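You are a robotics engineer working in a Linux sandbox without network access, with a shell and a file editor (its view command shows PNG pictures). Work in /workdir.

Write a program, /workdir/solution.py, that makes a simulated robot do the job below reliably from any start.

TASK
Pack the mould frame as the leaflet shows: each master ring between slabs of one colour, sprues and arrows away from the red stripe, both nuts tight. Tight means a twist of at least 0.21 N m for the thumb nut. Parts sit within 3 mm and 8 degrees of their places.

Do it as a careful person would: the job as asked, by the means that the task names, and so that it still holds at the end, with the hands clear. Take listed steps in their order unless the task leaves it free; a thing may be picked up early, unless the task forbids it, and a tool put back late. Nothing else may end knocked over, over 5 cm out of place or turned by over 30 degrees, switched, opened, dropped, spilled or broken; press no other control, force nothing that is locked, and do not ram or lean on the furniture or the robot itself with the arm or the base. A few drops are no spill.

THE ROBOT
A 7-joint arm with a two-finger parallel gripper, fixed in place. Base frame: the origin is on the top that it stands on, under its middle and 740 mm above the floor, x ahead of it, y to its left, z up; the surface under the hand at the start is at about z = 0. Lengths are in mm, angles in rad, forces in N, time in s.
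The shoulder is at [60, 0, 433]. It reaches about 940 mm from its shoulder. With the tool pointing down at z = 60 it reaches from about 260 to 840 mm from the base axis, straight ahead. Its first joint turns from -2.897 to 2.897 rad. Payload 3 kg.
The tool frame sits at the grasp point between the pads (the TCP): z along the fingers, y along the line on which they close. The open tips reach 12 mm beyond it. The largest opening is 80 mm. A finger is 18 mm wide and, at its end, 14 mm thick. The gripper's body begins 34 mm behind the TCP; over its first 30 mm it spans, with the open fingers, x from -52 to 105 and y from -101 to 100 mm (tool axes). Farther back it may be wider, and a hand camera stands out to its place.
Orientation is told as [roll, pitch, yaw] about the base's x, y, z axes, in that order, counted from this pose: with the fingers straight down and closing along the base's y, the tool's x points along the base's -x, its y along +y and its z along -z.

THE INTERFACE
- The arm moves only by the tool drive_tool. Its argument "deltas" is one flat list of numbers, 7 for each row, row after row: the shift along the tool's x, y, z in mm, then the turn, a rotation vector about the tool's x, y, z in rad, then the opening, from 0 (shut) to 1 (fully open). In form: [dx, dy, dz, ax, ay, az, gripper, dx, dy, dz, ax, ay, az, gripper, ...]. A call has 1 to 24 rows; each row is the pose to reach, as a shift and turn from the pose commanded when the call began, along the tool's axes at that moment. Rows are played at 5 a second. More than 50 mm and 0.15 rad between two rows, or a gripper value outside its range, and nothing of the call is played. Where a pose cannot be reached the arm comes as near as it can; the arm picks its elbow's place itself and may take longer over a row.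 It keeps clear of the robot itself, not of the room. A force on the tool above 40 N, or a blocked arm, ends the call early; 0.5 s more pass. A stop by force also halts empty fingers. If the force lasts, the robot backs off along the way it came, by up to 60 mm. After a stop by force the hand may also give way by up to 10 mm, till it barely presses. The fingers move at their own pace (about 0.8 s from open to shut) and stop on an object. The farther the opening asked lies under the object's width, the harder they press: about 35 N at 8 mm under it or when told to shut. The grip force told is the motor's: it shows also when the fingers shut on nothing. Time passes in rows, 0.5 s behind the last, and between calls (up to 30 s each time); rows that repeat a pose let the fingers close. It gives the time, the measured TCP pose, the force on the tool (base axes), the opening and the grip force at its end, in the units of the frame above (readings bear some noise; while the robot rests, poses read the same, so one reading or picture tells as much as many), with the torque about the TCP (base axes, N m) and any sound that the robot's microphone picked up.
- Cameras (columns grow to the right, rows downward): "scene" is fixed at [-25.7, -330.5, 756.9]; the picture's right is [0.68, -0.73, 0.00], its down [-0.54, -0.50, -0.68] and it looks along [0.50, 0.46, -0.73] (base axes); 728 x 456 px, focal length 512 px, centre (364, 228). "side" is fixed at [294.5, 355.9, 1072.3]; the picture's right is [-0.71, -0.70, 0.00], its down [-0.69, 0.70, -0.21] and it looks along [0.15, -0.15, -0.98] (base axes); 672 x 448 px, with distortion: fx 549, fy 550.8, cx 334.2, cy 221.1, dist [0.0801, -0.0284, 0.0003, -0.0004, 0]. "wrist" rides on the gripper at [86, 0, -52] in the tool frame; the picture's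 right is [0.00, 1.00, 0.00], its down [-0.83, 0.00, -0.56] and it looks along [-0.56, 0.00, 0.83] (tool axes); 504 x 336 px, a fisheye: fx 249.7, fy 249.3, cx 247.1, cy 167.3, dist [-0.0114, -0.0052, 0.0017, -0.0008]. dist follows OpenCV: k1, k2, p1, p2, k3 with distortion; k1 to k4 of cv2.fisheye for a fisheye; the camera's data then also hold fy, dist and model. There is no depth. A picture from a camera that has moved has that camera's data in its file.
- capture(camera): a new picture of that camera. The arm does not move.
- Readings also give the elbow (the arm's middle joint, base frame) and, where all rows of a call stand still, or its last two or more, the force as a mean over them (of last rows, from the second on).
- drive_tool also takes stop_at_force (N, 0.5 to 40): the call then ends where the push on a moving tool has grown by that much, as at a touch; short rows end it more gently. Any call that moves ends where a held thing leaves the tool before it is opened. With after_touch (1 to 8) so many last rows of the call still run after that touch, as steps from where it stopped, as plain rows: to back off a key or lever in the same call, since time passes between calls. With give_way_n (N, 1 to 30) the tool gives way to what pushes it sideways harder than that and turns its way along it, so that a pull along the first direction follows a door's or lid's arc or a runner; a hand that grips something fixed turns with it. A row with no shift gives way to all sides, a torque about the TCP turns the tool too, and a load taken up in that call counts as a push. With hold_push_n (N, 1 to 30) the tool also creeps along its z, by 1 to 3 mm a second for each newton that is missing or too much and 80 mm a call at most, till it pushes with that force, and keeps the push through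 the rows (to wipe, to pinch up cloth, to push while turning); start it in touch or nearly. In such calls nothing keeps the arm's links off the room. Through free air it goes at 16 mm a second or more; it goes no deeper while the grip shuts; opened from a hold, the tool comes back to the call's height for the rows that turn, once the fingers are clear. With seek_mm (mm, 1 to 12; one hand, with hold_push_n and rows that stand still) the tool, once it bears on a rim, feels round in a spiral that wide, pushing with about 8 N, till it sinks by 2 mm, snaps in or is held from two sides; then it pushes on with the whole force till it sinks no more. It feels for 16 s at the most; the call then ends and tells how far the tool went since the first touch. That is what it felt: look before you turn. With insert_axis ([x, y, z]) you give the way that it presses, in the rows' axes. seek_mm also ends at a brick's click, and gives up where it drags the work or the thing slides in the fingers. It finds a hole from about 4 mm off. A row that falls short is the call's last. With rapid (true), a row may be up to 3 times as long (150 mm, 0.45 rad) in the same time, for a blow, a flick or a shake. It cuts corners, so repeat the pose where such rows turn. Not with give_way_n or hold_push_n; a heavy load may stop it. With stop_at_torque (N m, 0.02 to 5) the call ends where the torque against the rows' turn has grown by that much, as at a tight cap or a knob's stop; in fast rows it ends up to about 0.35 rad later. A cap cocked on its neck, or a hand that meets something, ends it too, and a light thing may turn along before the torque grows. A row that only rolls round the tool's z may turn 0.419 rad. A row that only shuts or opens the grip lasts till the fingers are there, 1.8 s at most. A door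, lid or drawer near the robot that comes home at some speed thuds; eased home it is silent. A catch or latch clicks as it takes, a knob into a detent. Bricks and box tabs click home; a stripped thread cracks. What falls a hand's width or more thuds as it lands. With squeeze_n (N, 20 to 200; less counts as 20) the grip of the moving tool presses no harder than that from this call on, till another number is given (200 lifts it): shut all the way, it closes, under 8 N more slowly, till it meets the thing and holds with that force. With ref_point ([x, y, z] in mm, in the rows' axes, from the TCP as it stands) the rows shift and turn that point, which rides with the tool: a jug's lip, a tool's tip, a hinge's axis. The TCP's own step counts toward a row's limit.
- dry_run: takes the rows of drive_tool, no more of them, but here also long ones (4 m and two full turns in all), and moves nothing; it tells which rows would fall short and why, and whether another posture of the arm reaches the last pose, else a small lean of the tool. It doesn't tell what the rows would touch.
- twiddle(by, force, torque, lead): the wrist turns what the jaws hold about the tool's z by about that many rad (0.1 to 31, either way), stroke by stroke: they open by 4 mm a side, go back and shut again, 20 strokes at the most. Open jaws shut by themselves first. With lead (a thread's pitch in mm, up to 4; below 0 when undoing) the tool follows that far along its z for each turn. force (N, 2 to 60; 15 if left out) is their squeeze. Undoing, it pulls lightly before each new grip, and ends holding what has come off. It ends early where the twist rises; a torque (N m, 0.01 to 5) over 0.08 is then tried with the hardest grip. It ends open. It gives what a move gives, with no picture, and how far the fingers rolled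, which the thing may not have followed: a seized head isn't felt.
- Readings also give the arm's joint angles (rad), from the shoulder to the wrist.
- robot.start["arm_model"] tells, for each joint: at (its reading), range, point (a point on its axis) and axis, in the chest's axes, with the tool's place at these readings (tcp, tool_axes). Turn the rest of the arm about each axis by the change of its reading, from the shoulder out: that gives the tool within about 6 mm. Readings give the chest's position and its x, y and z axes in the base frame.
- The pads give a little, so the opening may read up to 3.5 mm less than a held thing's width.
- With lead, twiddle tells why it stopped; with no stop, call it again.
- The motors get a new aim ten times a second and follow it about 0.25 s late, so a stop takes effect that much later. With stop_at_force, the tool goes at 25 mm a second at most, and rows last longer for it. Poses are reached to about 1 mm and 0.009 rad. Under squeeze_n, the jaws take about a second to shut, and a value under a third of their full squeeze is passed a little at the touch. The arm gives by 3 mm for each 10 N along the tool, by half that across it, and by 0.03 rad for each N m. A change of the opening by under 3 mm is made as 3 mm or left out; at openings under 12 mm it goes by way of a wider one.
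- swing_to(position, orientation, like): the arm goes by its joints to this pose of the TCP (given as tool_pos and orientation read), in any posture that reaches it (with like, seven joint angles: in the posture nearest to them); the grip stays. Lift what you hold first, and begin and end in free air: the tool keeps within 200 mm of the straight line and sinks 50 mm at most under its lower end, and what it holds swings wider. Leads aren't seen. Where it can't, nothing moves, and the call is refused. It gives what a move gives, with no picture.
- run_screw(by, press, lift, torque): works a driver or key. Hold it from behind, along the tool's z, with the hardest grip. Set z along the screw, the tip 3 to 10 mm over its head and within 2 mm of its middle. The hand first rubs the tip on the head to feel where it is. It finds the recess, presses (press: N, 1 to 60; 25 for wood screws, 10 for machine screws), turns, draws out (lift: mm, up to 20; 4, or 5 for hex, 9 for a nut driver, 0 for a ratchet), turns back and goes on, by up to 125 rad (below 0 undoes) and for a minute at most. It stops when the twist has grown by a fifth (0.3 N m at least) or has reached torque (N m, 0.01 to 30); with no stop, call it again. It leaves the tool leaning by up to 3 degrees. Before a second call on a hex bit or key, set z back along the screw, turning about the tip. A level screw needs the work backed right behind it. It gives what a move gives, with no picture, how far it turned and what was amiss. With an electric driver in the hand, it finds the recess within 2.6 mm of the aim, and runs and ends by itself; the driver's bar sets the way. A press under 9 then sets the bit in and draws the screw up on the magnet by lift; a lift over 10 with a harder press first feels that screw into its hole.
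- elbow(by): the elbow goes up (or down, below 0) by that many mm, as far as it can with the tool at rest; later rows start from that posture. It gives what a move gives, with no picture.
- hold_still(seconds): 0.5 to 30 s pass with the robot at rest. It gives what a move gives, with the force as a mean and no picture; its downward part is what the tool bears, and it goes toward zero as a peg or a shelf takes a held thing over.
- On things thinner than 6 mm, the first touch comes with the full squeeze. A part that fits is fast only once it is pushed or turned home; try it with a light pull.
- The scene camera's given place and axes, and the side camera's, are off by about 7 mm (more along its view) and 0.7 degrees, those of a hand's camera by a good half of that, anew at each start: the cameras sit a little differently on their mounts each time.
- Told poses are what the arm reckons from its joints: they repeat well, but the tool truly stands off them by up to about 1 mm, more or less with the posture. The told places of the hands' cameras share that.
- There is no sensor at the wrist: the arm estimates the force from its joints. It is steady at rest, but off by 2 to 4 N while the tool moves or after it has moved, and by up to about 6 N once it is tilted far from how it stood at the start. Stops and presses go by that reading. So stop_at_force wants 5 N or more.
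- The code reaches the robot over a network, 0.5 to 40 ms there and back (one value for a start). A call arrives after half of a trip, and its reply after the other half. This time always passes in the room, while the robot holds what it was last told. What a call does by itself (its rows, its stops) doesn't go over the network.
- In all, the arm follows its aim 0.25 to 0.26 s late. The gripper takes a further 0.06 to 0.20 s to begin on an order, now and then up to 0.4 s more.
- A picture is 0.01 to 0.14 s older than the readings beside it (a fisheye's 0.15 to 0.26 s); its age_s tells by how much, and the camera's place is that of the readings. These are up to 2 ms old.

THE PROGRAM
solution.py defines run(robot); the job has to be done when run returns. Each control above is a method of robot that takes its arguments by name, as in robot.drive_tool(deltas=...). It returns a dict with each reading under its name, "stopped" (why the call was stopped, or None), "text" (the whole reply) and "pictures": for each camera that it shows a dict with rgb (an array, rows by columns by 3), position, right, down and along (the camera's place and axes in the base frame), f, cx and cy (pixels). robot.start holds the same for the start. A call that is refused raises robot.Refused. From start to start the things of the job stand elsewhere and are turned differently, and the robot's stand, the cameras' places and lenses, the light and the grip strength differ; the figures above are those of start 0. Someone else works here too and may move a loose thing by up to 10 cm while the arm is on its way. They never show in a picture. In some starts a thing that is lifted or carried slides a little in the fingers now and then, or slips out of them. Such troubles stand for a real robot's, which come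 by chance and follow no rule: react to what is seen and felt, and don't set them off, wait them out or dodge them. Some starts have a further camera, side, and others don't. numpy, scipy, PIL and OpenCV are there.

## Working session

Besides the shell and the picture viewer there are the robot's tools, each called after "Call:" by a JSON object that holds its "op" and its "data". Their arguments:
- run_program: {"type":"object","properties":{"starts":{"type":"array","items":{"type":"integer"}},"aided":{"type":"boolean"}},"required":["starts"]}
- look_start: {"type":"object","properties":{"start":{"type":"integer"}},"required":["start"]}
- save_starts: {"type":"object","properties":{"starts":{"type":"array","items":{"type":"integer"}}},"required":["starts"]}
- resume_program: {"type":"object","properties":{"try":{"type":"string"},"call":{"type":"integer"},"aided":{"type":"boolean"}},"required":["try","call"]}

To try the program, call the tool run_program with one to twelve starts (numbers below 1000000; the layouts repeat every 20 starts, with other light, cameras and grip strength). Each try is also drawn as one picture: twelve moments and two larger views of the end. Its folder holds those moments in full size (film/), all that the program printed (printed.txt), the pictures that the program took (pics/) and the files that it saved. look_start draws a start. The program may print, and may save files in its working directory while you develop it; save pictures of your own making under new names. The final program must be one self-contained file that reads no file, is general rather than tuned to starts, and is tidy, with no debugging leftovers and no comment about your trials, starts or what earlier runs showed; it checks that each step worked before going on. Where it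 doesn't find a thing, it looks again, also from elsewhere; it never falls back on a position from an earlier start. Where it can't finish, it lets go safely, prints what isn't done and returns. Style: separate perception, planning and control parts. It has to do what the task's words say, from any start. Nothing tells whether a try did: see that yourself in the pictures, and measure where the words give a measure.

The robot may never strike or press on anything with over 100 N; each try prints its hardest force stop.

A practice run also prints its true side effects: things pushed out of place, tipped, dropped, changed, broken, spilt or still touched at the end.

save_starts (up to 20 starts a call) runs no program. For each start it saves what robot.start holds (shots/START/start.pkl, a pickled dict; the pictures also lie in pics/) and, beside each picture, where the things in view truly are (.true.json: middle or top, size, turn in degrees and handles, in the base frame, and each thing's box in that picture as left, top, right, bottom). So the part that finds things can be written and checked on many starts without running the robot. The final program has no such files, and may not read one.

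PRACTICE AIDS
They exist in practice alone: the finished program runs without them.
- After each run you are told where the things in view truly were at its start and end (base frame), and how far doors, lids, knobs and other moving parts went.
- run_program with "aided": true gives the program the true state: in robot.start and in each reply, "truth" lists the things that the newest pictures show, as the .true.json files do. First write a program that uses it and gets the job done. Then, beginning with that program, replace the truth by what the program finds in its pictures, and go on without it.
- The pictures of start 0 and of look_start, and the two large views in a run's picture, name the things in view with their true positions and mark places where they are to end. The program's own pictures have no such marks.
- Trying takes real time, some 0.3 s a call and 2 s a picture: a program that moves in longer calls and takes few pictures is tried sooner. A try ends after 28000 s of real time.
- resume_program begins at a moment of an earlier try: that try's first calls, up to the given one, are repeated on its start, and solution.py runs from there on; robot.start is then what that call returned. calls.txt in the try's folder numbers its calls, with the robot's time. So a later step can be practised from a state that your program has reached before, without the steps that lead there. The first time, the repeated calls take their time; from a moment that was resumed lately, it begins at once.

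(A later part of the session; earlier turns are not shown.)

```bash
cd /workdir && cat src/30_planning.py
```

```text
# ======================================================================================
# Planning
# ======================================================================================

DOWN = turn(y=np.pi)                          # the tool's axes with the fingers straight down


def lean_of(tool):
    """The rotation vector that tips the fingers from straight down to where they point."""
    return unit(np.cross((0, 0, -1), tool[:3, 2])) * (np.pi - tilt_of(tool))


def heading_of(tool):
    """The tool's yaw without its lean."""
    return yaw_of(turn(*-lean_of(tool)) @ tool)


class Reach:
    """Which tool poses the arm can take, and at which joint angles."""

    def __init__(self, start):
        model, chest = start["arm_model"], np.array(start["chest position"])
        self.points, self.axes = model["point"] + chest, unit(np.array(model["axis"]))
        self.angles = np.array(model["at"])
        self.tool = rigid(Rotation.from_matrix(np.transpose(model["tool_axes"])).as_matrix(), model["tcp"] + chest)
        self.shoulder, elbow, wrist = self.points[[1, 3, 5]]
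        self.upper_arm, self.forearm = np.linalg.norm([elbow - self.shoulder, wrist - elbow], axis=1)
        x, y, z = carry(inverse(self.tool), wrist)
        self.crank, self.hand = np.hypot(x, y), -z
        self.roll_middle, self.roll_half = -np.mean(model["range"][6]), np.ptp(model["range"][6]) / 2
        self.least_bend = self.bend(self.tool) - self.angles[5] + model["range"][5][0]

    def radius(self, point):
        return np.linalg.norm(point[:2] - self.shoulder[:2])

    def bearing(self, point):
        return np.arctan2(point[1] - self.shoulder[1], point[0] - self.shoulder[0])

    def roll(self, tool):
        """How far the last joint is from the middle of its range."""
        return wrap(yaw_of(tool) - self.bearing(carry(tool, (0, 0, -self.hand))) - self.roll_middle)

    def span(self, tool):
        """The distance from the shoulder to the wrist."""
        x, y, z = carry(inverse(tool), self.shoulder)
        return np.hypot(np.hypot(x, y) - self.crank, z + self.hand)

    def bend(self, tool):
        """How far the hand is bent inward from the line of the forearm."""
        head = carry(tool, (0, 0, -self.hand))
        lean = np.arctan2(unit(head[:2] - self.shoulder[:2]) @ tool[:2, 2], -tool[2, 2])
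        out, down = self.radius(head) - self.crank * np.cos(lean), self.shoulder[2] - head[2] + self.crank * np.sin(lean)
        cosine = (out ** 2 + down ** 2 + self.forearm ** 2 - self.upper_arm ** 2) / (2 * self.forearm * np.hypot(out, down))
        return np.arctan2(out, down) - np.arccos(min(cosine, 1)) - lean

    def slack(self, tool):
        """The room that is left to the nearest limit; below 0 the pose is out of reach."""
        span, off_column = self.span(tool), self.radius(carry(tool, (0, 0, -self.hand))) - 225
        wrist = min(100 * (self.roll_half - 0.12 - abs(self.roll(tool))), 300 * (self.bend(tool) - self.least_bend) - 5)
        return min(self.upper_arm + self.forearm - 3 - span, span - 222, off_column, wrist)

    def tool_at(self, angles):
        frame = np.eye(4)
        turns = Rotation.from_rotvec(self.axes * (angles - self.angles)[:, None]).as_matrix()
        for axes, point in zip(turns, self.points):
            frame = frame @ rigid(axes, point - axes @ point)
        return frame @ self.tool

    def posture(self, tool, like=None):
        """The joint angles for a tool pose: near the given ones, else with the elbow upright."""
        if like is None:
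            like = np.array([self.bearing(tool[:, 3]), 0.7, 0, 2.0, 0, 0.4, -self.roll(tool) - self.roll_middle])
        angles, scale, twists = like.copy(), np.array([1, 1, 1, 300, 300, 300]), [2, 4]
        for _ in range(12):
            back = inverse(self.tool_at(angles))
            slopes = np.array([scale * step_of(back @ self.tool_at(angles + d)) * 1e3 for d in np.eye(7) / 1e3]).T
            gaps = np.r_[scale * step_of(back @ tool), 30 * (like - angles)[twists]]
            change = np.linalg.lstsq(np.vstack([slopes, 30 * np.eye(7)[twists]]), gaps, rcond=None)[0]
            angles += change * 0.4 / max(0.4, np.abs(change).max())
        return angles


def clearance(tool, opening, obstacles):
    """The least distance of the hand from the obstacles' points."""
    points = carry(inverse(tool), obstacles)
    points = points[np.abs(points[:, :2]).max(axis=1) < 140]
    return min(box_distance(points, *box).min(initial=30) for box in finger_boxes(opening) + HAND_BOXES)


def lowest(tool, boxes):
    corners = [corner for low, high in boxes for corner in itertools.product(*zip(low, high))]
    return carry(tool, corners)[:, 2].min()


def clears_bench(tool, opening):
    return lowest(tool, finger_boxes(opening)) > 0.4 and lowest(tool, HAND_BOXES) > 4


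def hold_at(x, y, tips, yaw, lean=0.0):
    """The tool's pose over a point, with the finger tips at the height `tips`."""
    return pose(x, y, tips + TIP * np.cos(lean) + 9 * abs(np.sin(lean)), yaw) @ DOWN @ turn(y=lean)


class Grasp:
    """The tool's pose in a part's frame, with the width between the pads."""

    def __init__(self, tool, width, cost=0.0, spare=10.0):
        self.tool, self.width, self.cost, self.opening = tool, width, cost, min(80.0, width + spare)


ACROSS, ALONG, ALL_ROUND = (np.pi / 2, -np.pi / 2), (0, np.pi), np.radians(np.arange(0, 360, 15))
NUT_GRIP, NUT_WIDTH = 4.0, 29.5               # the height of the finger tips on a nut, and their gap


def fitting_grasps(model):
    """The grasps with which a part can be put in its place."""
    if model is PIN:
        leans = np.radians(np.arange(-24, 25, 6))
        return [Grasp(hold_at(0, 0, 18, yaw, lean), 7.5) for yaw in ALL_ROUND for lean in leans]
    if model is NUT:
        return [Grasp(hold_at(0, 0, NUT_GRIP, yaw), NUT_WIDTH) for yaw in ALL_ROUND]
    if model is FRAME:
        return [Grasp(hold_at(0, 0, 2, yaw), 69.8) for yaw in ACROSS]
    if model is PLATE:
        return [Grasp(hold_at(0, 0, 9, yaw), 60) for yaw in ACROSS]
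    if model is RING:
        skews = (-0.6, -0.3, 0, 0.3, 0.6)
        return [Grasp(hold_at(0, 0, 1.8, yaw + skew), 22.2, 4 * abs(skew)) for yaw in ACROSS for skew in skews]
    return ([Grasp(hold_at(0, 0, 4, yaw), 44.9) for yaw in ACROSS]
            + [Grasp(hold_at(0, 0, 4, yaw), 60.8, 2) for yaw in ALONG])


def fetching_grasps(model):
    """The grasps with which a part can be shifted to where it is easier to take."""
    if model is PIN:
        return fitting_grasps(model)
    if model is NUT:
        holds = [(0, 0, tips, yaw, NUT_WIDTH, tips / 2, 10) for yaw in ALL_ROUND for tips in (4, 10)]
    elif model is FRAME:
        bars = [(0, y, 69.8, abs(y) / 3) for y in (-18, -9, 0, 9, 18)]
        bars += [(-29, 0, 11.8, 2), (29, 0, 11.8, 2), (-96, 0, 30, 6), (96, 0, 30, 6)]
        holds = [(x, y, 2, yaw, width, cost, 10) for x, y, width, cost in bars for yaw in ACROSS]
    elif model is PLATE:
        holds = [(0, 0, 9, yaw, 60, 0, 10) for yaw in ACROSS] + [(0, 0, 9, yaw, 13, 2, 10) for yaw in ALONG]
    elif model is RING:
        holds = [(0, 0, tips, yaw + skew, 22.2, abs(skew) + tips, 8)
                 for yaw in ACROSS for skew in np.linspace(-0.75, 0.75, 7) for tips in (1.8, 5.5)]
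        holds += [(0, 12.7, 1.2, yaw, 47.6, 5, 8) for yaw in ALONG] + [(0, 29, 1.2, yaw, 8, 7, 10) for yaw in ACROSS]
    else:
        sides = [(0, y, yaw, 44.9) for y in (-24, -12, 0, 12, 24) for yaw in ACROSS]
        sides += [(x, 0, yaw, 60.8) for x in (-17, -9, 0, 9, 17) for yaw in ALONG]
        holds = [(x, y, tips, yaw + skew, width, abs(x + y) / 6 + tips + 25 * abs(skew), 10 + 40 * abs(skew))
                 for x, y, yaw, width in sides for tips, skew in ((2, 0), (7, 0), (2, -0.25), (2, 0.25))]
    leans = np.radians(np.arange(-20, 41, 5))
    return [Grasp(hold_at(x, y, tips, yaw, lean), *rest) for x, y, tips, yaw, *rest in holds for lean in leans]


def turning_grasps(part):
    """The level grasps along its y with which a part that has tipped over can be turned back."""
    pivots = {PIN: [(0, z, 7.5) for z in (7, 19, 31)], NUT: [(0, 11, NUT_WIDTH)], RING: [(12.7, 4.5, 47.6)]}
    on_pads = ((0, 4), (0, 9), (-4, 8), (4, 8), (-6.5, 10), (6.5, 10))
    upright = rigid(part.pose[:3, :3].T, 0) @ pose(yaw=yaw_of(part.pose))
    turns = [upright @ pose(yaw=yaw) @ DOWN @ turn(y=lean) for yaw in ALONG for lean in np.radians(np.arange(-36, 55, 3))]
    return [Grasp(pose(0, y, z) @ axes @ pose(-u, 0, -v), width, np.hypot(u, v) / 2 + abs(z - 19) / 12)
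            for y, z, width in pivots.get(part.model, ()) for axes in turns for u, v in on_pads]


def end_grasps(part):
    """The grasps on the foot and the top of a part that lies on its side, also with the pads' very corners."""
    length = part.model.high[2]
    ways = itertools.product(np.radians(np.arange(0, 360, 5)), ACROSS, (0, -5, 5, -8, 8, -9.7, 9.7), (9, 10.3, 11.6))
    return [Grasp(pose(0, 0, length / 2, yaw) @ turn(x=side) @ pose(-u, 0, -v), length, u * u / 12 + 2 * v - 6, 8)
            for yaw, side, u, v in ways]


def turned_back(part):
    """The part on the bench, turned towards upright as far as one grasp allows.

    A pin stands on either end, and a ring sinks flat from half way.
    """
    rest = part.model.nearest_rest(tilt_of(part.pose))
    tilts = {PIN: (0, np.pi), RING: [np.pi / 4]}.get(part.model, [max(0, rest - np.radians(76))])
    return [part.tipped(tilt).grounded() for tilt in tilts if rest]


def ways_to_turn(part):
    """The part's pose; for a round part that stands on its head, one for each way in which it can be turned back."""
    yaws = ALL_ROUND[::2] if tilt_of(part.pose) > 3.1 and not part.model.period else [0]
    return [about(part.middle, pose(yaw=yaw)) @ part.pose for yaw in yaws]


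def keeping_clear(grasps, parts):
    """The grasps with which the hand keeps off the bench for at least one of the parts' poses."""
    return [grasp for grasp in grasps if any(clears_bench(part.pose @ grasp.tool, grasp.opening) for part in parts)]


def equal_poses(model, place):
    """The poses in which the part looks as it does in this one."""
    return [place @ pose(yaw=yaw) for yaw in np.arange(0, 2 * np.pi - 0.01, model.period or np.pi / 12)]


class Step:
    """A part and its seat on the base plate.

    Counted from the seat, the part is lined up at `hover` and comes to rest at `rest`,
    and the finger tips have to stay over `rim`.
    """

    def __init__(self, model, seat, hover, rim, rest=0.0):
        self.model, self.seat, self.hover, self.rim, self.rest = model, seat, hover, rim, rest


def packing_steps():
    first, second, top = BASE_TOP, BASE_TOP + LAYER, BASE_TOP + 2 * LAYER
    over_studs, thread = STUD_TOP + 3, 6 * PITCH
    return ([Step(PIN, pose(x, y, 5, -0.7 * np.sign(x)), 12, 9) for x, y in BUSHES]
            + [Step(FRAME, pose(z=first), over_studs - first, 0)]
            + [Step(bed, pose(x, 0, first), 15, LAYER) for bed, x in zip(BEDS, WINDOWS)]
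            + [Step(RING, pose(x, CAVITY_Y, second - 4.5), 8, 4.5) for x in WINDOWS]
            + [Step(FRAME, pose(z=second), over_studs - second, 4.5)]
            + [Step(cover, pose(x, 0, second), 15, LAYER) for cover, x in zip(COVERS, WINDOWS)]
            + [Step(PLATE, pose(z=top), over_studs - top, 0)]
            + [Step(NUT, pose(x, y, top + PLATE_THICK), over_studs - top - PLATE_THICK, 0, thread) for x, y in STUDS])


def is_seated(part, seat, proud):
    """Whether a part is in its seat, or at most so far over it."""
    x, y, z = part.middle - Thing(part.model, seat).middle
    turned = wrap(yaw_of(part.pose) - yaw_of(seat), part.model.period) if part.model.period else 0
    return np.hypot(x, y) < 2.5 and -2 < z < proud and abs(turned) < 0.1 and tilt_of(part.pose) < 0.08 + proud / 50


class Planner:
    def __init__(self, reach):
        self.reach = reach
        self.area = np.float32([reach.shoulder[:2]])          # the outline of what is known to be bench

    def note_bench(self, point):
        self.area = cv2.convexHull(np.float32([*self.area, point[:2]]))[:, 0]

    def off_bench(self, point):
        return -cv2.pointPolygonTest(self.area, point[:2].tolist(), True)

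    def cost(self, tool, opening, obstacles):
        """How awkward a tool pose is; infinite where it is out of reach or would collide."""
        slack = min(self.reach.slack(tool), self.reach.slack(raised(tool, 40)))
        if slack < 0 or not clears_bench(tool, opening) or self.off_bench(carry(tool, (0, 0, -self.reach.hand))) > 110:
            return np.inf
        room = clearance(tool, opening, obstacles)
        return np.inf if room < 0.2 else 30 / (slack + 5) + 12 / (room + 1)

    def ranked(self, grasps, part, obstacles):
        """The grasps that are possible, with their costs, the best first."""
        options = []
        for grasp in grasps:
            tool = part.pose @ grasp.tool
            options.append((grasp.cost + 12 * (np.pi - tilt_of(tool)) + self.cost(tool, grasp.opening, obstacles), grasp))
        return sorted((option for option in options if option[0] < np.inf), key=lambda option: option[0])

    def grasp_to_fit(self, part, seat, obstacles):
        """The cost of the best grasp to bring a part to its seat, that grasp, and the part's pose there."""
        best = (np.inf, None, None)
        if not part.is_level:
            return best
        for taking, grasp in self.ranked(fitting_grasps(part.model), part, obstacles)[:10]:
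            for place in equal_poses(part.model, seat):
                tool = place @ grasp.tool
                off_front = abs(wrap(yaw_of(tool) - yaw_of(seat) - np.pi / 2))
                rolled = abs(self.reach.roll(tool) - self.reach.roll(part.pose @ grasp.tool))
                cost = taking + off_front + rolled / 3
                if cost < best[0]:
                    cost += self.cost(raised(tool, 10), grasp.width + 6, obstacles) / 2
                    best = min(best, (cost, grasp, place), key=lambda option: option[0])
        return best

    def free_places(self, part, obstacles, raised_floor):
        """The part at free places on the bench, or on a thing that serves as a floor; the nearest first."""
        changes = itertools.product(grid(342, 18).reshape(-1, 3), ALL_ROUND[::3] - np.pi)
        for shift, yaw in sorted(changes, key=lambda change: np.linalg.norm(change[0]) + 80 * abs(change[1])):
            middle = part.middle + shift
            if self.off_bench(middle) < 0 and 290 < self.reach.radius(middle) < 740:
                foot = raised_floor.model.level if raised_floor and raised_floor.gap(middle) < -18 else 0
                there = Thing(part.model, about(part.middle, pose(*shift[:2], foot, yaw)) @ part.pose)
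                beside = obstacles[(obstacles[:, 2] > foot + 1) & (obstacles[:, 2] < 101)]
                if there.gap(beside).min() > max(12, 30 - part.model.radius):
                    yield there

    def is_handy(self, part, seat, obstacles):
        """Whether a part at this pose is easy to take to its seat."""
        grasp = self.grasp_to_fit(part, seat, obstacles)[1]
        return grasp is not None and self.cost(part.pose @ grasp.tool, grasp.opening, obstacles) < 3

    def grasp_to_fetch(self, part, seat, obstacles, raised_floor):
        """A grasp and a free pose at which the part stands more upright, or else is easier to take; or None."""
        def first_easy(options, there):
            return next((g for g in options if self.cost(there.pose @ g.tool, g.opening, obstacles) < 4), None)

        grasps = fetching_grasps(part.model) + ([] if part.is_level else turning_grasps(part) + end_grasps(part))
        grasps = [grasp for _, grasp in self.ranked(grasps, part, obstacles)]
        resting = part.tipped(part.model.nearest_rest(tilt_of(part.pose))).grounded()
        onward = keeping_clear(keeping_clear(turning_grasps(resting), turned_back(resting)), [resting])
        for goal in turned_back(part) + [resting]:
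            suited = keeping_clear(grasps, [goal])[:12]
            for there in self.free_places(goal, obstacles, raised_floor) if suited else ():
                grasp = first_easy(suited, there)
                if grasp and (goal is not resting or first_easy(onward, there) or self.is_handy(there, seat, obstacles)):
                    return grasp, there.pose
        return None

    def viewpoint(self, target, height, obstacles, yaw, avoid=()):
        """A tool pose, near this yaw but not near those to avoid, from which the hand camera sees a point well."""
        options = []
        slants = (0.45, 0.3, 0.6, 0.1, 0.75, -0.1)
        for turned, slant, aside, lift in itertools.product(ALL_ROUND - np.pi, slants, (0, -0.5, 0.5), (0, 50, 110, 180)):
            eye = height + lift + 52 - target[2]
            tool = pose(*target[:2], height + lift, yaw + turned) @ pose(86 - eye * np.tan(slant), eye * aside) @ DOWN
            repeated = sum(abs(wrap(yaw + turned - yaw_of(other))) < 1.3 for other in avoid)
            options.append((abs(turned) + 3 * abs(slant - 0.45) + 4 * abs(aside) + lift / 40 + 8 * repeated, tool))
        for _, tool in sorted(options, key=lambda option: option[0]):
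            if self.reach.slack(tool) > 15 and clearance(tool, 80, obstacles) > 12:
                return tool
        return None

    def between(self, a, b, share):
        """A pose on the way from a to b that keeps the last joint within its range."""
        spin = wrap(heading_of(b) - heading_of(a))
        wanted = self.reach.roll(b) - self.reach.roll(a) + self.reach.bearing(b[:, 3]) - self.reach.bearing(a[:, 3])
        spin += 2 * np.pi * np.round((wanted - spin) / (2 * np.pi)) * (abs(spin) > 0.2)
        axes = turn(*(1 - share) * lean_of(a) + share * lean_of(b)) @ pose(yaw=heading_of(a) + share * spin) @ DOWN
        return rigid(axes[:3, :3], a[:3, 3] + share * (b[:3, 3] - a[:3, 3]))

    def swing(self, tool, angles, goal, obstacles):
        """Poses over the tool and over the goal between which the arm can go by its joints, and its last angles."""
        for height in range(100, 420, 40):
            ends = [at_height(end, max(end[2, 3], height)) for end in (tool, goal)]
            first, last = self.reach.posture(ends[0], angles), self.reach.posture(ends[1])
            way = [self.reach.tool_at(first + share * (last - first)) for share in np.linspace(0, 1, 25)[1:-1]]
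            if all(lowest(p, finger_boxes(80) + HAND_BOXES) > 62 and clearance(p, 80, obstacles) > 12 for p in way):
                return ends[0], ends[1], last
        return None

    def safe_height(self, tool, load, obstacles):
        """The least height at which the tool, and a load in the tool's frame, pass over this place."""
        height = 75.0
        if load:
            carried = Thing(load.model, tool @ load.pose)
            standing = obstacles[len(STAND):]
            under = standing[carried.gap(standing) < 22, 2].max(initial=16 if load.model.radius < 60 else 42)
            height = under + 12 + tool[2, 3] - carried.points[:, 2].min()
        while height < 330 and clearance(at_height(tool, height), 80, obstacles) < 8:
            height += 10
        return height

    def route(self, a, b, load, obstacles):
        """Waypoints from a to b that stay low but clear, and keep off the arm's column."""
        turned = max(abs(self.reach.roll(b) - self.reach.roll(a)), np.linalg.norm(lean_of(b) - lean_of(a)))
        count = int(max(apart(a, b) / 30, turned / 0.26)) + 1
        way = [self.between(a, b, k / count) for k in range(count + 1)]
        least = min(280.0, self.reach.radius(a[:, 3]), self.reach.radius(b[:, 3]))
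        for tool in way:
            tool[:2, 3] += unit(tool[:2, 3] - self.reach.shoulder[:2]) * max(0, least - self.reach.radius(tool[:, 3]))
        heights = [a[2, 3]] + [self.safe_height(tool, load, obstacles) for tool in way[1:-1]] + [b[2, 3]]
        return [at_height(tool, max(heights[max(k - 1, 0):k + 2])) for k, tool in enumerate(way)] + [b]
```

```bash
cd /workdir && cat src/40_control.py
```

```text
# ======================================================================================
# Control
# ======================================================================================

TIGHT = 0.21                                  # N m


class Failure(Exception):
    """A step did not work."""


class Impasse(Exception):
    """The job cannot go on."""


class Arm:
    """Moves the tool by absolute poses, and keeps track of the pose that is commanded."""

    def __init__(self, robot, planner):
        self.robot, self.planner, self.mount = robot, planner, Mount()
        self.read(robot.start)
        self.aim, self.opening = self.pose, self.width

    def read(self, reply):
        axes = Rotation.from_euler("xyz", reply["orientation"]).as_matrix() @ DOWN[:3, :3]
        self.pose, self.width = rigid(axes, reply["tool_pos"]), reply["grip_width"]
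        self.force, self.torque = np.array(reply["wrist_force"]), np.array(reply["ft_torque"])
        self.angles = np.array(reply["joint angles"])

    def view_of(self, picture):
        view = View(picture, self.mount, self.width)
        self.mount.note(self.pose, view.told)
        return view

    def look(self):
        return self.view_of(self.robot.capture(camera="wrist")["pictures"]["wrist"])

    def play(self, poses, **options):
        """Drives through the poses, one for each row."""
        first = 0
        while first < len(poses):
            batch = poses[first:first + 24]
            steps = [step_of(inverse(self.aim) @ p) for p in batch]
            count = max(1, len(list(itertools.takewhile(lambda step: np.linalg.norm(step[3:]) < 2.7, steps))))
            rows = [np.r_[step, np.clip(self.opening / 80, 0, 1)] for step in steps[:count]]
            try:
                reply = self.robot.drive_tool(deltas=np.ravel(rows).tolist(), **options)
            except self.robot.Refused as refusal:
                raise Failure(f"a move was refused: {refusal}") from refusal
            self.read(reply)
            if reply["stopped"] or "out of reach" in reply["text"]:
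                self.aim = self.pose
                raise Failure(reply["stopped"] or "a pose is out of reach")
            self.aim, first = batch[count - 1], first + count
            if self.opening == 0 and self.width < 2:
                raise Failure("the fingers are empty")

    def move(self, *waypoints, stride=40.0, settle=0, **options):
        """Goes through the waypoints by at most `stride` a row, then rests for `settle` rows."""
        poses, at = [], self.aim
        for goal in waypoints:
            swing = 8 * np.linalg.norm(step_of(inverse(at) @ self.planner.between(at, goal, 1 / 8))[3:])
            count = int(np.ceil(max(np.linalg.norm(goal[:3, 3] - at[:3, 3]) / stride, swing / 0.135) - 1e-6))
            poses += [self.planner.between(at, goal, (k + 1) / count) for k in range(count)]
            at = goal
        self.play(poses + [at] * settle, **options)

    def swing(self, goal, posture):
        """Goes by the joints to a pose. Tells whether the arm found a way."""
        orientation = Rotation.from_matrix(goal[:3, :3] @ DOWN[:3, :3].T).as_euler("xyz")
        try:
            reply = self.robot.swing_to(position=goal[:3, 3].tolist(), orientation=orientation.tolist(), like=posture.tolist())
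        except self.robot.Refused:
            log('swing refused', goal, posture)  # DBG
            return False
        self.read(reply)
        self.aim = self.pose if reply["stopped"] else goal
        if reply["stopped"]:
            raise Failure(reply["stopped"])
        return True

    def grip(self, opening):
        self.opening = opening
        self.play([self.aim] * 3)

    def come_down_to(self, goal, size):
        """Comes to rest at the goal from just above it, again if a load of this size is not true to it."""
        for allowed in (0.3, 0.35, 0.4, 0.5, np.inf):
            self.move(raised(goal, 4), goal, settle=2)
            error = step_of(inverse(goal) @ self.pose)
            if np.hypot(*error[:2]) + 0.5 * size * abs(error[5]) < allowed:
                break
            if size * abs(error[5]) > 0.25:
                self.play([raised(goal, 4) @ turn(z=0.03 + allowed / 50)])

    def lag(self):
        """How far something holds the tool up over its commanded height."""
        return self.pose[2, 3] - self.aim[2, 3]

    def sink(self, goal):
        """Lowers the load to the goal, feeling round under a light push wherever it catches.

        Gives the height that is left.
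        """
        for height in np.arange(0, self.aim[2, 3] - goal[2, 3] - 0.5, 2.0)[::-1]:
            level = raised(goal, height)
            self.play([level] * 2)
            for radius in (1.0, 1.6, 2.4):
                if self.lag() > 1:
                    log('caught', height, self.lag(), inverse(level) @ self.pose, self.force, self.torque)  # DBG
                    circle = [pose(radius * np.cos(a), radius * np.sin(a)) @ level for a in np.arange(10) * np.pi / 4]
                    self.play(circle + [level] * 3)
            if self.lag() > 2:
                break
        return self.pose[2, 3] - goal[2, 3]

    def roll(self, angle):
        count = int(np.ceil(abs(angle) / 0.38))
        self.play([self.aim @ turn(z=angle * (k + 1) / count) for k in range(count)])

    def grip_nut(self):
        self.grip(0.0)
        if abs(self.width - NUT_WIDTH) > 3:
            raise Failure("the fingers do not hold the nut")

    def spin_down(self, stroke, heights):
        """Runs a held nut down in long strokes, going to the next height after each. Ends open, half rolled back."""
        for height in heights:
            if self.opening:
                self.roll(-stroke / 2)
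                self.grip_nut()
            self.roll(stroke)
            log('stroke', self.lag(), self.force, self.torque, self.width)  # DBG
            self.opening = NUT_WIDTH + 9
            self.play([self.aim])
            self.play([at_height(self.aim, height)])
            self.roll(-stroke / 2)

    def twist(self):
        """Turns a nut on slowly by one stroke, or till well after it has borne the torque asked. Tells whether it does."""
        def feel():
            self.play([self.aim @ turn(z=step)] * 2)
            return self.torque[2]

        back, step, torques, tight = 2.5, 0.08, [], False
        self.roll(-back)
        free = [feel() for _ in range(8)]
        self.grip_nut()
        while len(torques) < 52 and not tight:
            torques.append(feel() - np.mean(free))
            tight = sum(torque >= TIGHT for torque in torques[-28:-8]) >= 5
        log('torque', tight, np.mean(free), np.array(torques))  # DBG
        self.grip(NUT_WIDTH + 9)
        self.roll(back - step * len(free + torques))
        return tight
```

```bash
cd /workdir && cat src/50_job.py
```

```text
# ======================================================================================
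# The job
# ======================================================================================

STOCK = {PLATE: 1, FRAME: 2, HOLDER: 1, NUT: 2, RING: 3, PIN: 2, **dict.fromkeys(SLABS, 2)}   # slabs count by colour
AROUND = [pose(x, y) for x, y in ((-240, 70), (-240, -130), (0, -140), (240, -90), (240, 110), (0, 130))]
STEADY = (0.6, 0.6, 0.6, 0.003, 0.003, 0.004)  # how far the mould may seem off its known pose


class Job:
    def __init__(self, robot):
        self.robot = robot
        self.reach = Reach(robot.start)
        self.planner = Planner(self.reach)
        self.arm = Arm(robot, self.planner)
        self.stack = Stack(Thing(BASE, np.eye(4)))
        self.mould = None                     # the stack at its pose
        self.loose = []                       # the things round it
        self.leaflet = np.zeros((0, 3))
        self.chance = np.random.default_rng(0)
        self.load = None                      # the part in the hand, with its pose in the tool frame
        self.last = None                      # where that part lay, or where it left the hand

    # ---------------------------------------------------------------------------- moving

    def known(self, but=None):
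        packed = [Thing(thing.model, self.mould.pose @ thing.pose) for thing in self.stack.things if self.mould]
        return packed + [thing for thing in self.loose if thing is not but]

    def obstacles(self, but=None):
        return np.vstack([STAND, self.leaflet] + [thing.points for thing in self.known(but)])

    def travel(self, goal):
        way = self.planner.route(self.arm.aim, goal, self.load, self.obstacles())
        self.arm.move(*way, stride=20 if self.load else 40, settle=3)

    def fly(self, goal):
        """Takes the empty hand to a pose, by the joints where it can, so that the elbow stays upright."""
        arm = self.arm
        plan = self.planner.swing(arm.aim, arm.angles, goal, self.obstacles())
        if plan:
            arm.move(plan[0])
            arm.swing(*plan[1:])
        arm.opening = 80.0
        self.travel(goal)

    def look_at(self, target, height, yaw=None, avoid=()):
        yaw = yaw_of(self.arm.aim) if yaw is None else yaw
        tool = self.planner.viewpoint(target, height, self.obstacles(), yaw, avoid)
        if tool is None:
            raise Failure("there is no pose from which to see that place")
        self.fly(tool)
        return self.arm.look()

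    # --------------------------------------------------------------------------- finding

    def overviews(self):
        """Views of the whole bench: those of the start, then new ones from high above."""
        pictures = self.robot.start["pictures"]
        yield self.arm.view_of(pictures["wrist"])
        yield from (View(picture) for name, picture in pictures.items() if name != "wrist")
        for bearing in (0, 0.8, -0.8, 1.6, -1.6):
            self.fly(pose(*self.reach.shoulder[:2], 330, bearing) @ pose(450) @ DOWN)
            yield self.arm.look()
            yield View(self.robot.capture(camera="scene")["pictures"]["scene"])

    def find_mould(self):
        """Finds the base plate. Gives a view of it from above."""
        for overview in self.overviews():
            for rough in detect(overview, BASE, self.reach.shoulder, 750):
                self.arm.move(at_height(self.arm.aim, max(self.arm.aim[2, 3], 300)))
                view = self.look_at(carry(rough.pose, (0, 70, 0)), 290, yaw_of(rough.pose) + np.pi / 2)
                for base in detect(view, BASE, rough.pose[:, 3], 100):
                    self.mould = Thing(self.stack, base.pose)
                    return view
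        raise Failure("the base plate is nowhere to be seen")

    def calibrate(self):
        """Finds the hand camera's true mount and the base plate's exact pose from views all round."""
        views = []
        for yaw, height, y in ((0, 200, 0), (0, 90, 0), (-1, 110, 0), (1.2, 110, 0), (2.1, 100, -10), (np.pi, 90, -25)):
            tool = self.mould.pose @ pose(0, y, height, np.pi / 2 + yaw) @ DOWN
            if self.reach.slack(tool) > 5 and clearance(tool, 80, self.obstacles()) > 15:
                self.fly(tool)
                views.append(self.arm.look())
        base = Thing(BASE, self.mould.pose)
        misfit = calibrate(self.arm.mount, views, [base])
        log('calib', len(views), misfit, self.arm.mount.correction, base.pose, pic=(views[1], [base]))  # DBG
        if misfit > 0.6:
            raise Failure("the views of the base plate do not agree")
        self.mould.pose = base.pose

    def missing(self, model):
        return max(0, STOCK[model] - len(alike(self.known(), model)))

    def take_stock(self, view, models=(PLATE, FRAME, HOLDER, *BEDS, NUT, RING)):
        """Notes the parts that a view shows lying on the bench and that are not known yet."""
        eye = view.camera[:3, 3]
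        middle = eye[:2] - 0.45 * eye[2] * view.tool[:2, 0]
        for model in filter(self.missing, models):
            for thing in detect(view, model, middle, 1.1 * eye[2], self.missing(model), self.known()):
                if self.missing(model) and all(other.gap(thing.points).min() > -4 for other in self.known()):
                    self.loose.append(thing)
                    self.planner.note_bench(thing.pose[:, 3])
                    if model is HOLDER:
                        self.loose += [Thing(PIN, thing.pose @ pose(x, 0, 4)) for x in (-30, 30)]
                    log('stock', thing.model.name, thing.pose, thing.support, colour_match(view, thing))  # DBG
        log('survey', pic=(view, self.loose or [self.mould]))  # DBG

    def survey(self, height, turned):
        """Looks over the bench round the mould, from one side, till no part is missing."""
        for spot in AROUND:
            if any(self.missing(model) for model in STOCK):
                yaw = yaw_of(self.mould.pose) + np.pi / 2 + turned
                self.take_stock(self.look_at((self.mould.pose @ spot)[:3, 3], height, yaw))

    def search(self, model, last, hunches=()):
        """Looks from three sides round a pose, if a part of this kind has got away."""
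        if self.missing(model):
            views = []
            for _ in range(3):
                views.append(self.look_at(last[:3, 3] * [1, 1, 0], 140, avoid=[view.tool for view in views]))
            self.loose += find_stray(views, model, last, hunches, self.known(), self.leaflet, self.chance)
            for view in views:
                self.take_stock(view)

    def confirm(self, view, part, within):
        """Updates a part's pose from a near view. Tells whether it is still there, and forgets it if not."""
        others = self.known(part)
        if within > 5 and part.is_level and part.pose[2, 3] < 1 and part.model is not PIN:
            found = detect(view, part.model, part.pose[:, 3], within, 1, others)
            log('confirm', part.model.name, [(t.model.name, _fmt(inverse(part.pose) @ t.pose), _fmt(t.support), _fmt(colour_match(view, t))) for t in found], pic=(view, found or [part]))  # DBG
        else:
            seen = locate(view, part, min(within, 4), 0.04, others)
            log('confirm', part.model.name, inverse(part.pose) @ seen.pose, seen.support, colour_match(view, seen), pic=(view, [seen]))  # DBG
            found = [seen] * bool(seen.support + colour_match(view, seen) * (0.3 if part.model.span < 60 else 0.1) > 0.45)
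        if found and found[0].model is part.model:
            part.pose = found[0].pose
            return True
        self.loose = [thing for thing in self.loose if thing is not part] + found[:1]
        return False

    def find(self, model, seat):
        """A loose part of this kind, just seen from near, as are its neighbours."""
        for place in [self.last] + [self.mould.pose @ spot for spot in AROUND]:
            self.search(model, place)
        for _ in range(4):
            for spot in AROUND:
                if not any(thing.model is model for thing in self.loose):
                    self.search(model, self.mould.pose @ spot)
            parts = [thing for thing in self.loose if thing.model is model] or alike(self.loose, model)[:1]
            if not parts:
                raise Impasse(f"no {model.name} is to be found")
            plans = [(self.planner.grasp_to_fit(part, seat, self.obstacles(part)), part) for part in parts]
            (_, grasp, _), part = min(plans, key=lambda plan: plan[0][0])
            view = self.look_at(part.middle, 90, yaw_of(part.pose @ grasp.tool) if grasp else None)
            if self.confirm(view, part, 40):
                for other in self.loose:
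                    if other is not part and other.gap(part.points).min() < 50:
                        seen = locate(view, other, others=self.known(other))
                        other.pose = seen.pose if seen.support > 0.7 else other.pose
                return part
            self.search(model, part.pose)
        raise Failure(f"the {model.name} is not where it was seen")

    # -------------------------------------------------------------------------- handling

    def take(self, part, grasp):
        """Picks a part up."""
        def over(height):
            tool = part.pose @ grasp.tool
            return pose(*height * unit([0, 0, 1] - tool[2, 1] * tool[:3, 1])) @ tool

        arm = self.arm
        arm.opening, self.last = grasp.opening, part.pose
        self.travel(at_height(over(25), max(over(25)[2, 3], min(arm.aim[2, 3], 90))))
        arm.move(over(25), stride=5, settle=3, stop_at_force=12)
        if not self.confirm(arm.look(), part, 2.5):
            raise Failure(f"the {part.model.name} is gone from its place")
        self.loose.remove(part)
        arm.move(over(20), over(0), stride=5, settle=2, stop_at_force=10)
        arm.grip(0.0)
        if not grasp.width - 5 < arm.width < grasp.opening - 5:
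            raise Failure(f"the fingers missed the {part.model.name}")
        view = arm.look()
        model = part.model
        if model in SLABS:
            model = squashed(model, abs(grasp.tool[0, 1]) > 0.7, arm.width)
        seen = refine([view], Thing(model, part.pose), (0.6, 1, 0.2, 0.003, 0.003, 0.02), self.known(), view.tool)
        log('shut', arm.width, inverse(view.tool) @ seen.pose @ grasp.tool, seen.support, pic=(view, [seen]))  # DBG
        self.load = Thing(model, inverse(view.tool) @ seen.pose)
        arm.move(raised(arm.aim, 20), stride=10)

    def check_load(self):
        """Takes a picture and updates from it how the load sits in the fingers. Gives the view and the part."""
        view = self.arm.look()
        part = find_in_hand(view, Thing(self.load.model, view.tool @ self.load.pose), [self.mould])
        self.load.pose = inverse(view.tool) @ part.pose
        return view, part

    def unload(self):
        if self.load:
            self.load, self.last = None, self.arm.pose @ self.load.pose

    def let_go(self):
        self.unload()
        if self.arm.opening == 0:
            self.arm.grip(min(80.0, self.arm.width + 8))

    def put_down(self, place):
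        """Sets the load down beside the mould."""
        arm = self.arm
        self.travel(raised(place, 22) @ inverse(self.load.pose))
        self.check_load()
        tool = place @ inverse(self.load.pose)
        arm.move(raised(tool, 12), stride=5)
        arm.sink(raised(tool, 0.3))
        self.let_go()
        arm.move(raised(arm.aim, 30), stride=15)

    def line_up(self, step, place):
        """Brings the load over its place on the base plate. Gives the tool's pose with the load at that place."""
        arm, load = self.arm, self.load
        self.travel(raised(self.mould.pose @ place, step.hover + 9) @ inverse(load.pose))
        for _ in range(3):
            view, part = self.check_load()
            if part.support < 0.3:
                raise Failure(f"the {step.model.name} sits askew in the fingers")
            mould = refine([view], self.mould, STEADY, [part], pivot=self.mould.pose @ place)
            seat = pose(*(mould.pose @ place - self.mould.pose @ place)[:3, 3]) @ self.mould.pose @ place
            goal = (mould.pose @ place if load.model.radius > 60 else seat) @ inverse(load.pose)
            log('align', inverse(raised(goal, step.hover + 9)) @ view.tool, 'mould', inverse(self.mould.pose @ place) @ mould.pose @ place, mould.support, pic=(view, [part, mould]))  # DBG
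            arm.come_down_to(raised(goal, step.hover), load.model.radius * bool(load.model.period))
            if apart(goal, view.tool) < 1.5:
                break
        return goal

    def insert(self, step, place):
        """Lowers the load into its place, as far as the fingers can follow."""
        arm = self.arm
        for _ in range(3):
            tool = self.line_up(step, place)
            tips = lowest(tool, finger_boxes(arm.width)) - (tool @ self.load.pose)[2, 3]
            left = arm.sink(raised(tool, max(step.rest + 0.2, step.rim + 0.8 - tips)))
            log('sunk', left, arm.force)  # DBG
            if left < 1.8:
                return
            arm.move(raised(tool, step.hover), stride=6)
        raise Failure(f"the {step.model.name} does not go in")

    def press_home(self, step):
        """Presses a slab down with the finger tips till it is flush with its frame."""
        arm = self.arm
        flush = pose(*carry(self.mould.pose @ step.seat, (0, 0, LAYER + TIP)), yaw_of(arm.aim)) @ DOWN
        self.travel(raised(flush, 20))
        arm.grip(14.0)
        arm.move(raised(flush, 10), stride=5)
        for height in np.arange(7.5, -3, -2.5):
            arm.play([raised(flush, height)] * 2)
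            if arm.lag() > 4:
                break
        proud = arm.pose[2, 3] - flush[2, 3]
        log('pressed', proud, arm.force)  # DBG
        if proud > 1.8:
            raise Failure(f"the {step.model.name} stands proud")

    def sits(self, step):
        """Whether the camera shows the part in its seat."""
        seat = self.mould.pose @ step.seat
        view = self.look_at(seat[:3, 3], 100)
        mould = refine([view], self.mould, STEADY, [Thing(step.model, seat)], seat)
        seat = mould.pose @ step.seat
        part = refine([view], Thing(step.model, seat), (1, 1, 0.3, 0.005, 0.005, 0.05), [mould])
        log('placed', inverse(seat) @ part.pose, part.support, colour_match(view, part), pic=(view, [part, mould]))  # DBG
        return part.support > 0.6 and is_seated(part, seat, 2)

    def nut_hold(self, step):
        """The tool's pose on the seated nut, with the last joint in the middle of its range."""
        stud = (self.mould.pose @ step.seat)[:3, 3]
        return hold_at(*stud[:2], stud[2] + NUT_GRIP, self.reach.bearing(stud) + self.reach.roll_middle)

    def screw_on(self, step):
        """Puts the held nut on its stud and runs it down till it is tight."""
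        arm, hold, stroke = self.arm, self.nut_hold(step), np.radians(300)
        spun = yaw_of(hold) + stroke / 2 - yaw_of(self.mould.pose @ step.seat @ inverse(self.load.pose))
        self.insert(step, step.seat @ pose(yaw=spun))
        arm.play([pose(*arm.aim[:2, 3], arm.aim[2, 3] - 1.9, yaw_of(arm.aim)) @ DOWN] * 2)
        log('preload', arm.lag(), arm.force)  # DBG
        self.unload()
        turns = np.arange(stroke, step.rest / PITCH * 2 * np.pi, stroke) / (2 * np.pi)
        arm.spin_down(stroke, hold[2, 3] + step.rest - PITCH * turns)
        self.tighten()

    def tighten(self):
        if not any(self.arm.twist() for _ in range(12)):
            raise Impasse("the nut does not get tight")

    def plan_fetch(self, part, seat):
        bare_base = Thing(BASE, self.mould.pose) if part.model is PIN else None
        for place in ways_to_turn(part):
            part.pose = place
            plan = self.planner.grasp_to_fetch(part, seat, self.obstacles(part), bare_base)
            if plan:
                return plan
        return None

    def ready(self, model, seat):
        """A loose part, the grasp to fit it and its pose in the seat. A part that lies badly is laid better first."""
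        for _ in range(6):
            part = self.find(model, seat)
            _, grasp, place = self.planner.grasp_to_fit(part, seat, self.obstacles(part))
            if grasp:
                log('grasp', _, grasp.tool)  # DBG
                return part, grasp, place
            plan = self.plan_fetch(part, seat)
            if plan is None:
                self.loose.remove(part)
                self.search(model, part.pose)
                break
            grasp, place = plan
            log('fetch', grasp.tool, part.pose, place, 'tools', part.pose @ grasp.tool, place @ grasp.tool)  # DBG
            self.take(part, grasp)
            self.put_down(place)
            self.loose += [Thing(part.model, place)] * bool(part.is_level)
            self.search(model, place)
        raise Failure(f"the hand cannot get at the {model.name}")

    def bring(self, step):
        """Finds the step's part and puts it in its seat."""
        part, grasp, place = self.ready(step.model, self.mould.pose @ step.seat)
        self.take(part, grasp)
        if step.model is NUT:
            self.screw_on(step)
        else:
            self.insert(step, inverse(self.mould.pose) @ place)
            self.let_go()
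        if step.model in SLABS:
            self.press_home(step)
        self.arm.move(raised(self.arm.aim, 25), stride=13)
        if not self.sits(step):
            raise Failure(f"the {step.model.name} does not sit in its place")

    def free_hand(self):
        """Puts back what the hand still holds, and lifts it clear."""
        arm = self.arm
        log('recover', arm.width, arm.pose, pic=(arm.look(), [Thing(self.load.model, arm.pose @ self.load.pose)] if self.load else [self.mould]))  # DBG
        if self.load and arm.width > 2:
            arm.move(raised(arm.aim, 10), stride=5)
            self.put_down(self.last)
        else:
            self.let_go()
            arm.move(raised(arm.aim, 30), stride=15)

    def recover(self, step):
        """Finds out where the part has got to after a failure. If it is in its seat, finishes the step and tells so."""
        arm, seat = self.arm, self.mould.pose @ step.seat
        self.free_hand()
        self.search(step.model, self.last, [seat, raised(seat, step.rest)])
        proud = 9 if step.model in SLABS else step.rest + 2
        seated = [part for part in self.loose if part.model is step.model and is_seated(part, seat, proud)]
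        if not seated:
            return False
        self.loose.remove(seated[0])
        if step.model is NUT:
            arm.opening = NUT_WIDTH + 9
            self.travel(raised(self.nut_hold(step), 30))
            arm.move(self.nut_hold(step), stride=5, stop_at_force=10)
            self.tighten()
        if step.model in SLABS:
            self.press_home(step)
        arm.move(raised(arm.aim, 25), stride=13)
        return True

    def fit(self, step):
        self.last = self.mould.pose
        for attempt in range(10):
            try:
                if not (attempt and self.recover(step)):
                    self.bring(step)
                self.stack.things.append(Thing(step.model, step.seat))
                return
            except Failure as failure:
                log('FAIL', failure)  # DBG
                print(f"{step.model.name}: {failure}")
        raise Impasse(f"the {step.model.name} could not be fitted")

    def prepare(self):
        view = self.find_mould()
        self.leaflet = find_leaflet(view, self.mould.pose)
        self.calibrate()
        self.leaflet = find_leaflet(view, self.mould.pose)
        self.take_stock(view, [PLATE, FRAME])
        for height, turned in ((180, 0), (130, np.pi), (150, np.pi / 2)):
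            self.survey(height, turned)


def run(robot):
    job, steps = Job(robot), packing_steps()
    try:
        job.prepare()
        while steps:
            job.fit(steps[0])
            steps.pop(0)
        print("The mould frame is packed and both nuts are tight.")
    except (Failure, Impasse) as failure:
        print(f"Stopped: {failure}. Not done: {', '.join(step.model.name for step in steps)}.")
    try:
        job.free_hand()
        job.arm.move(at_height(job.arm.aim, max(job.arm.aim[2, 3], 180)))
    except Failure as failure:
        print(f"The hand could not be drawn back: {failure}.")
```

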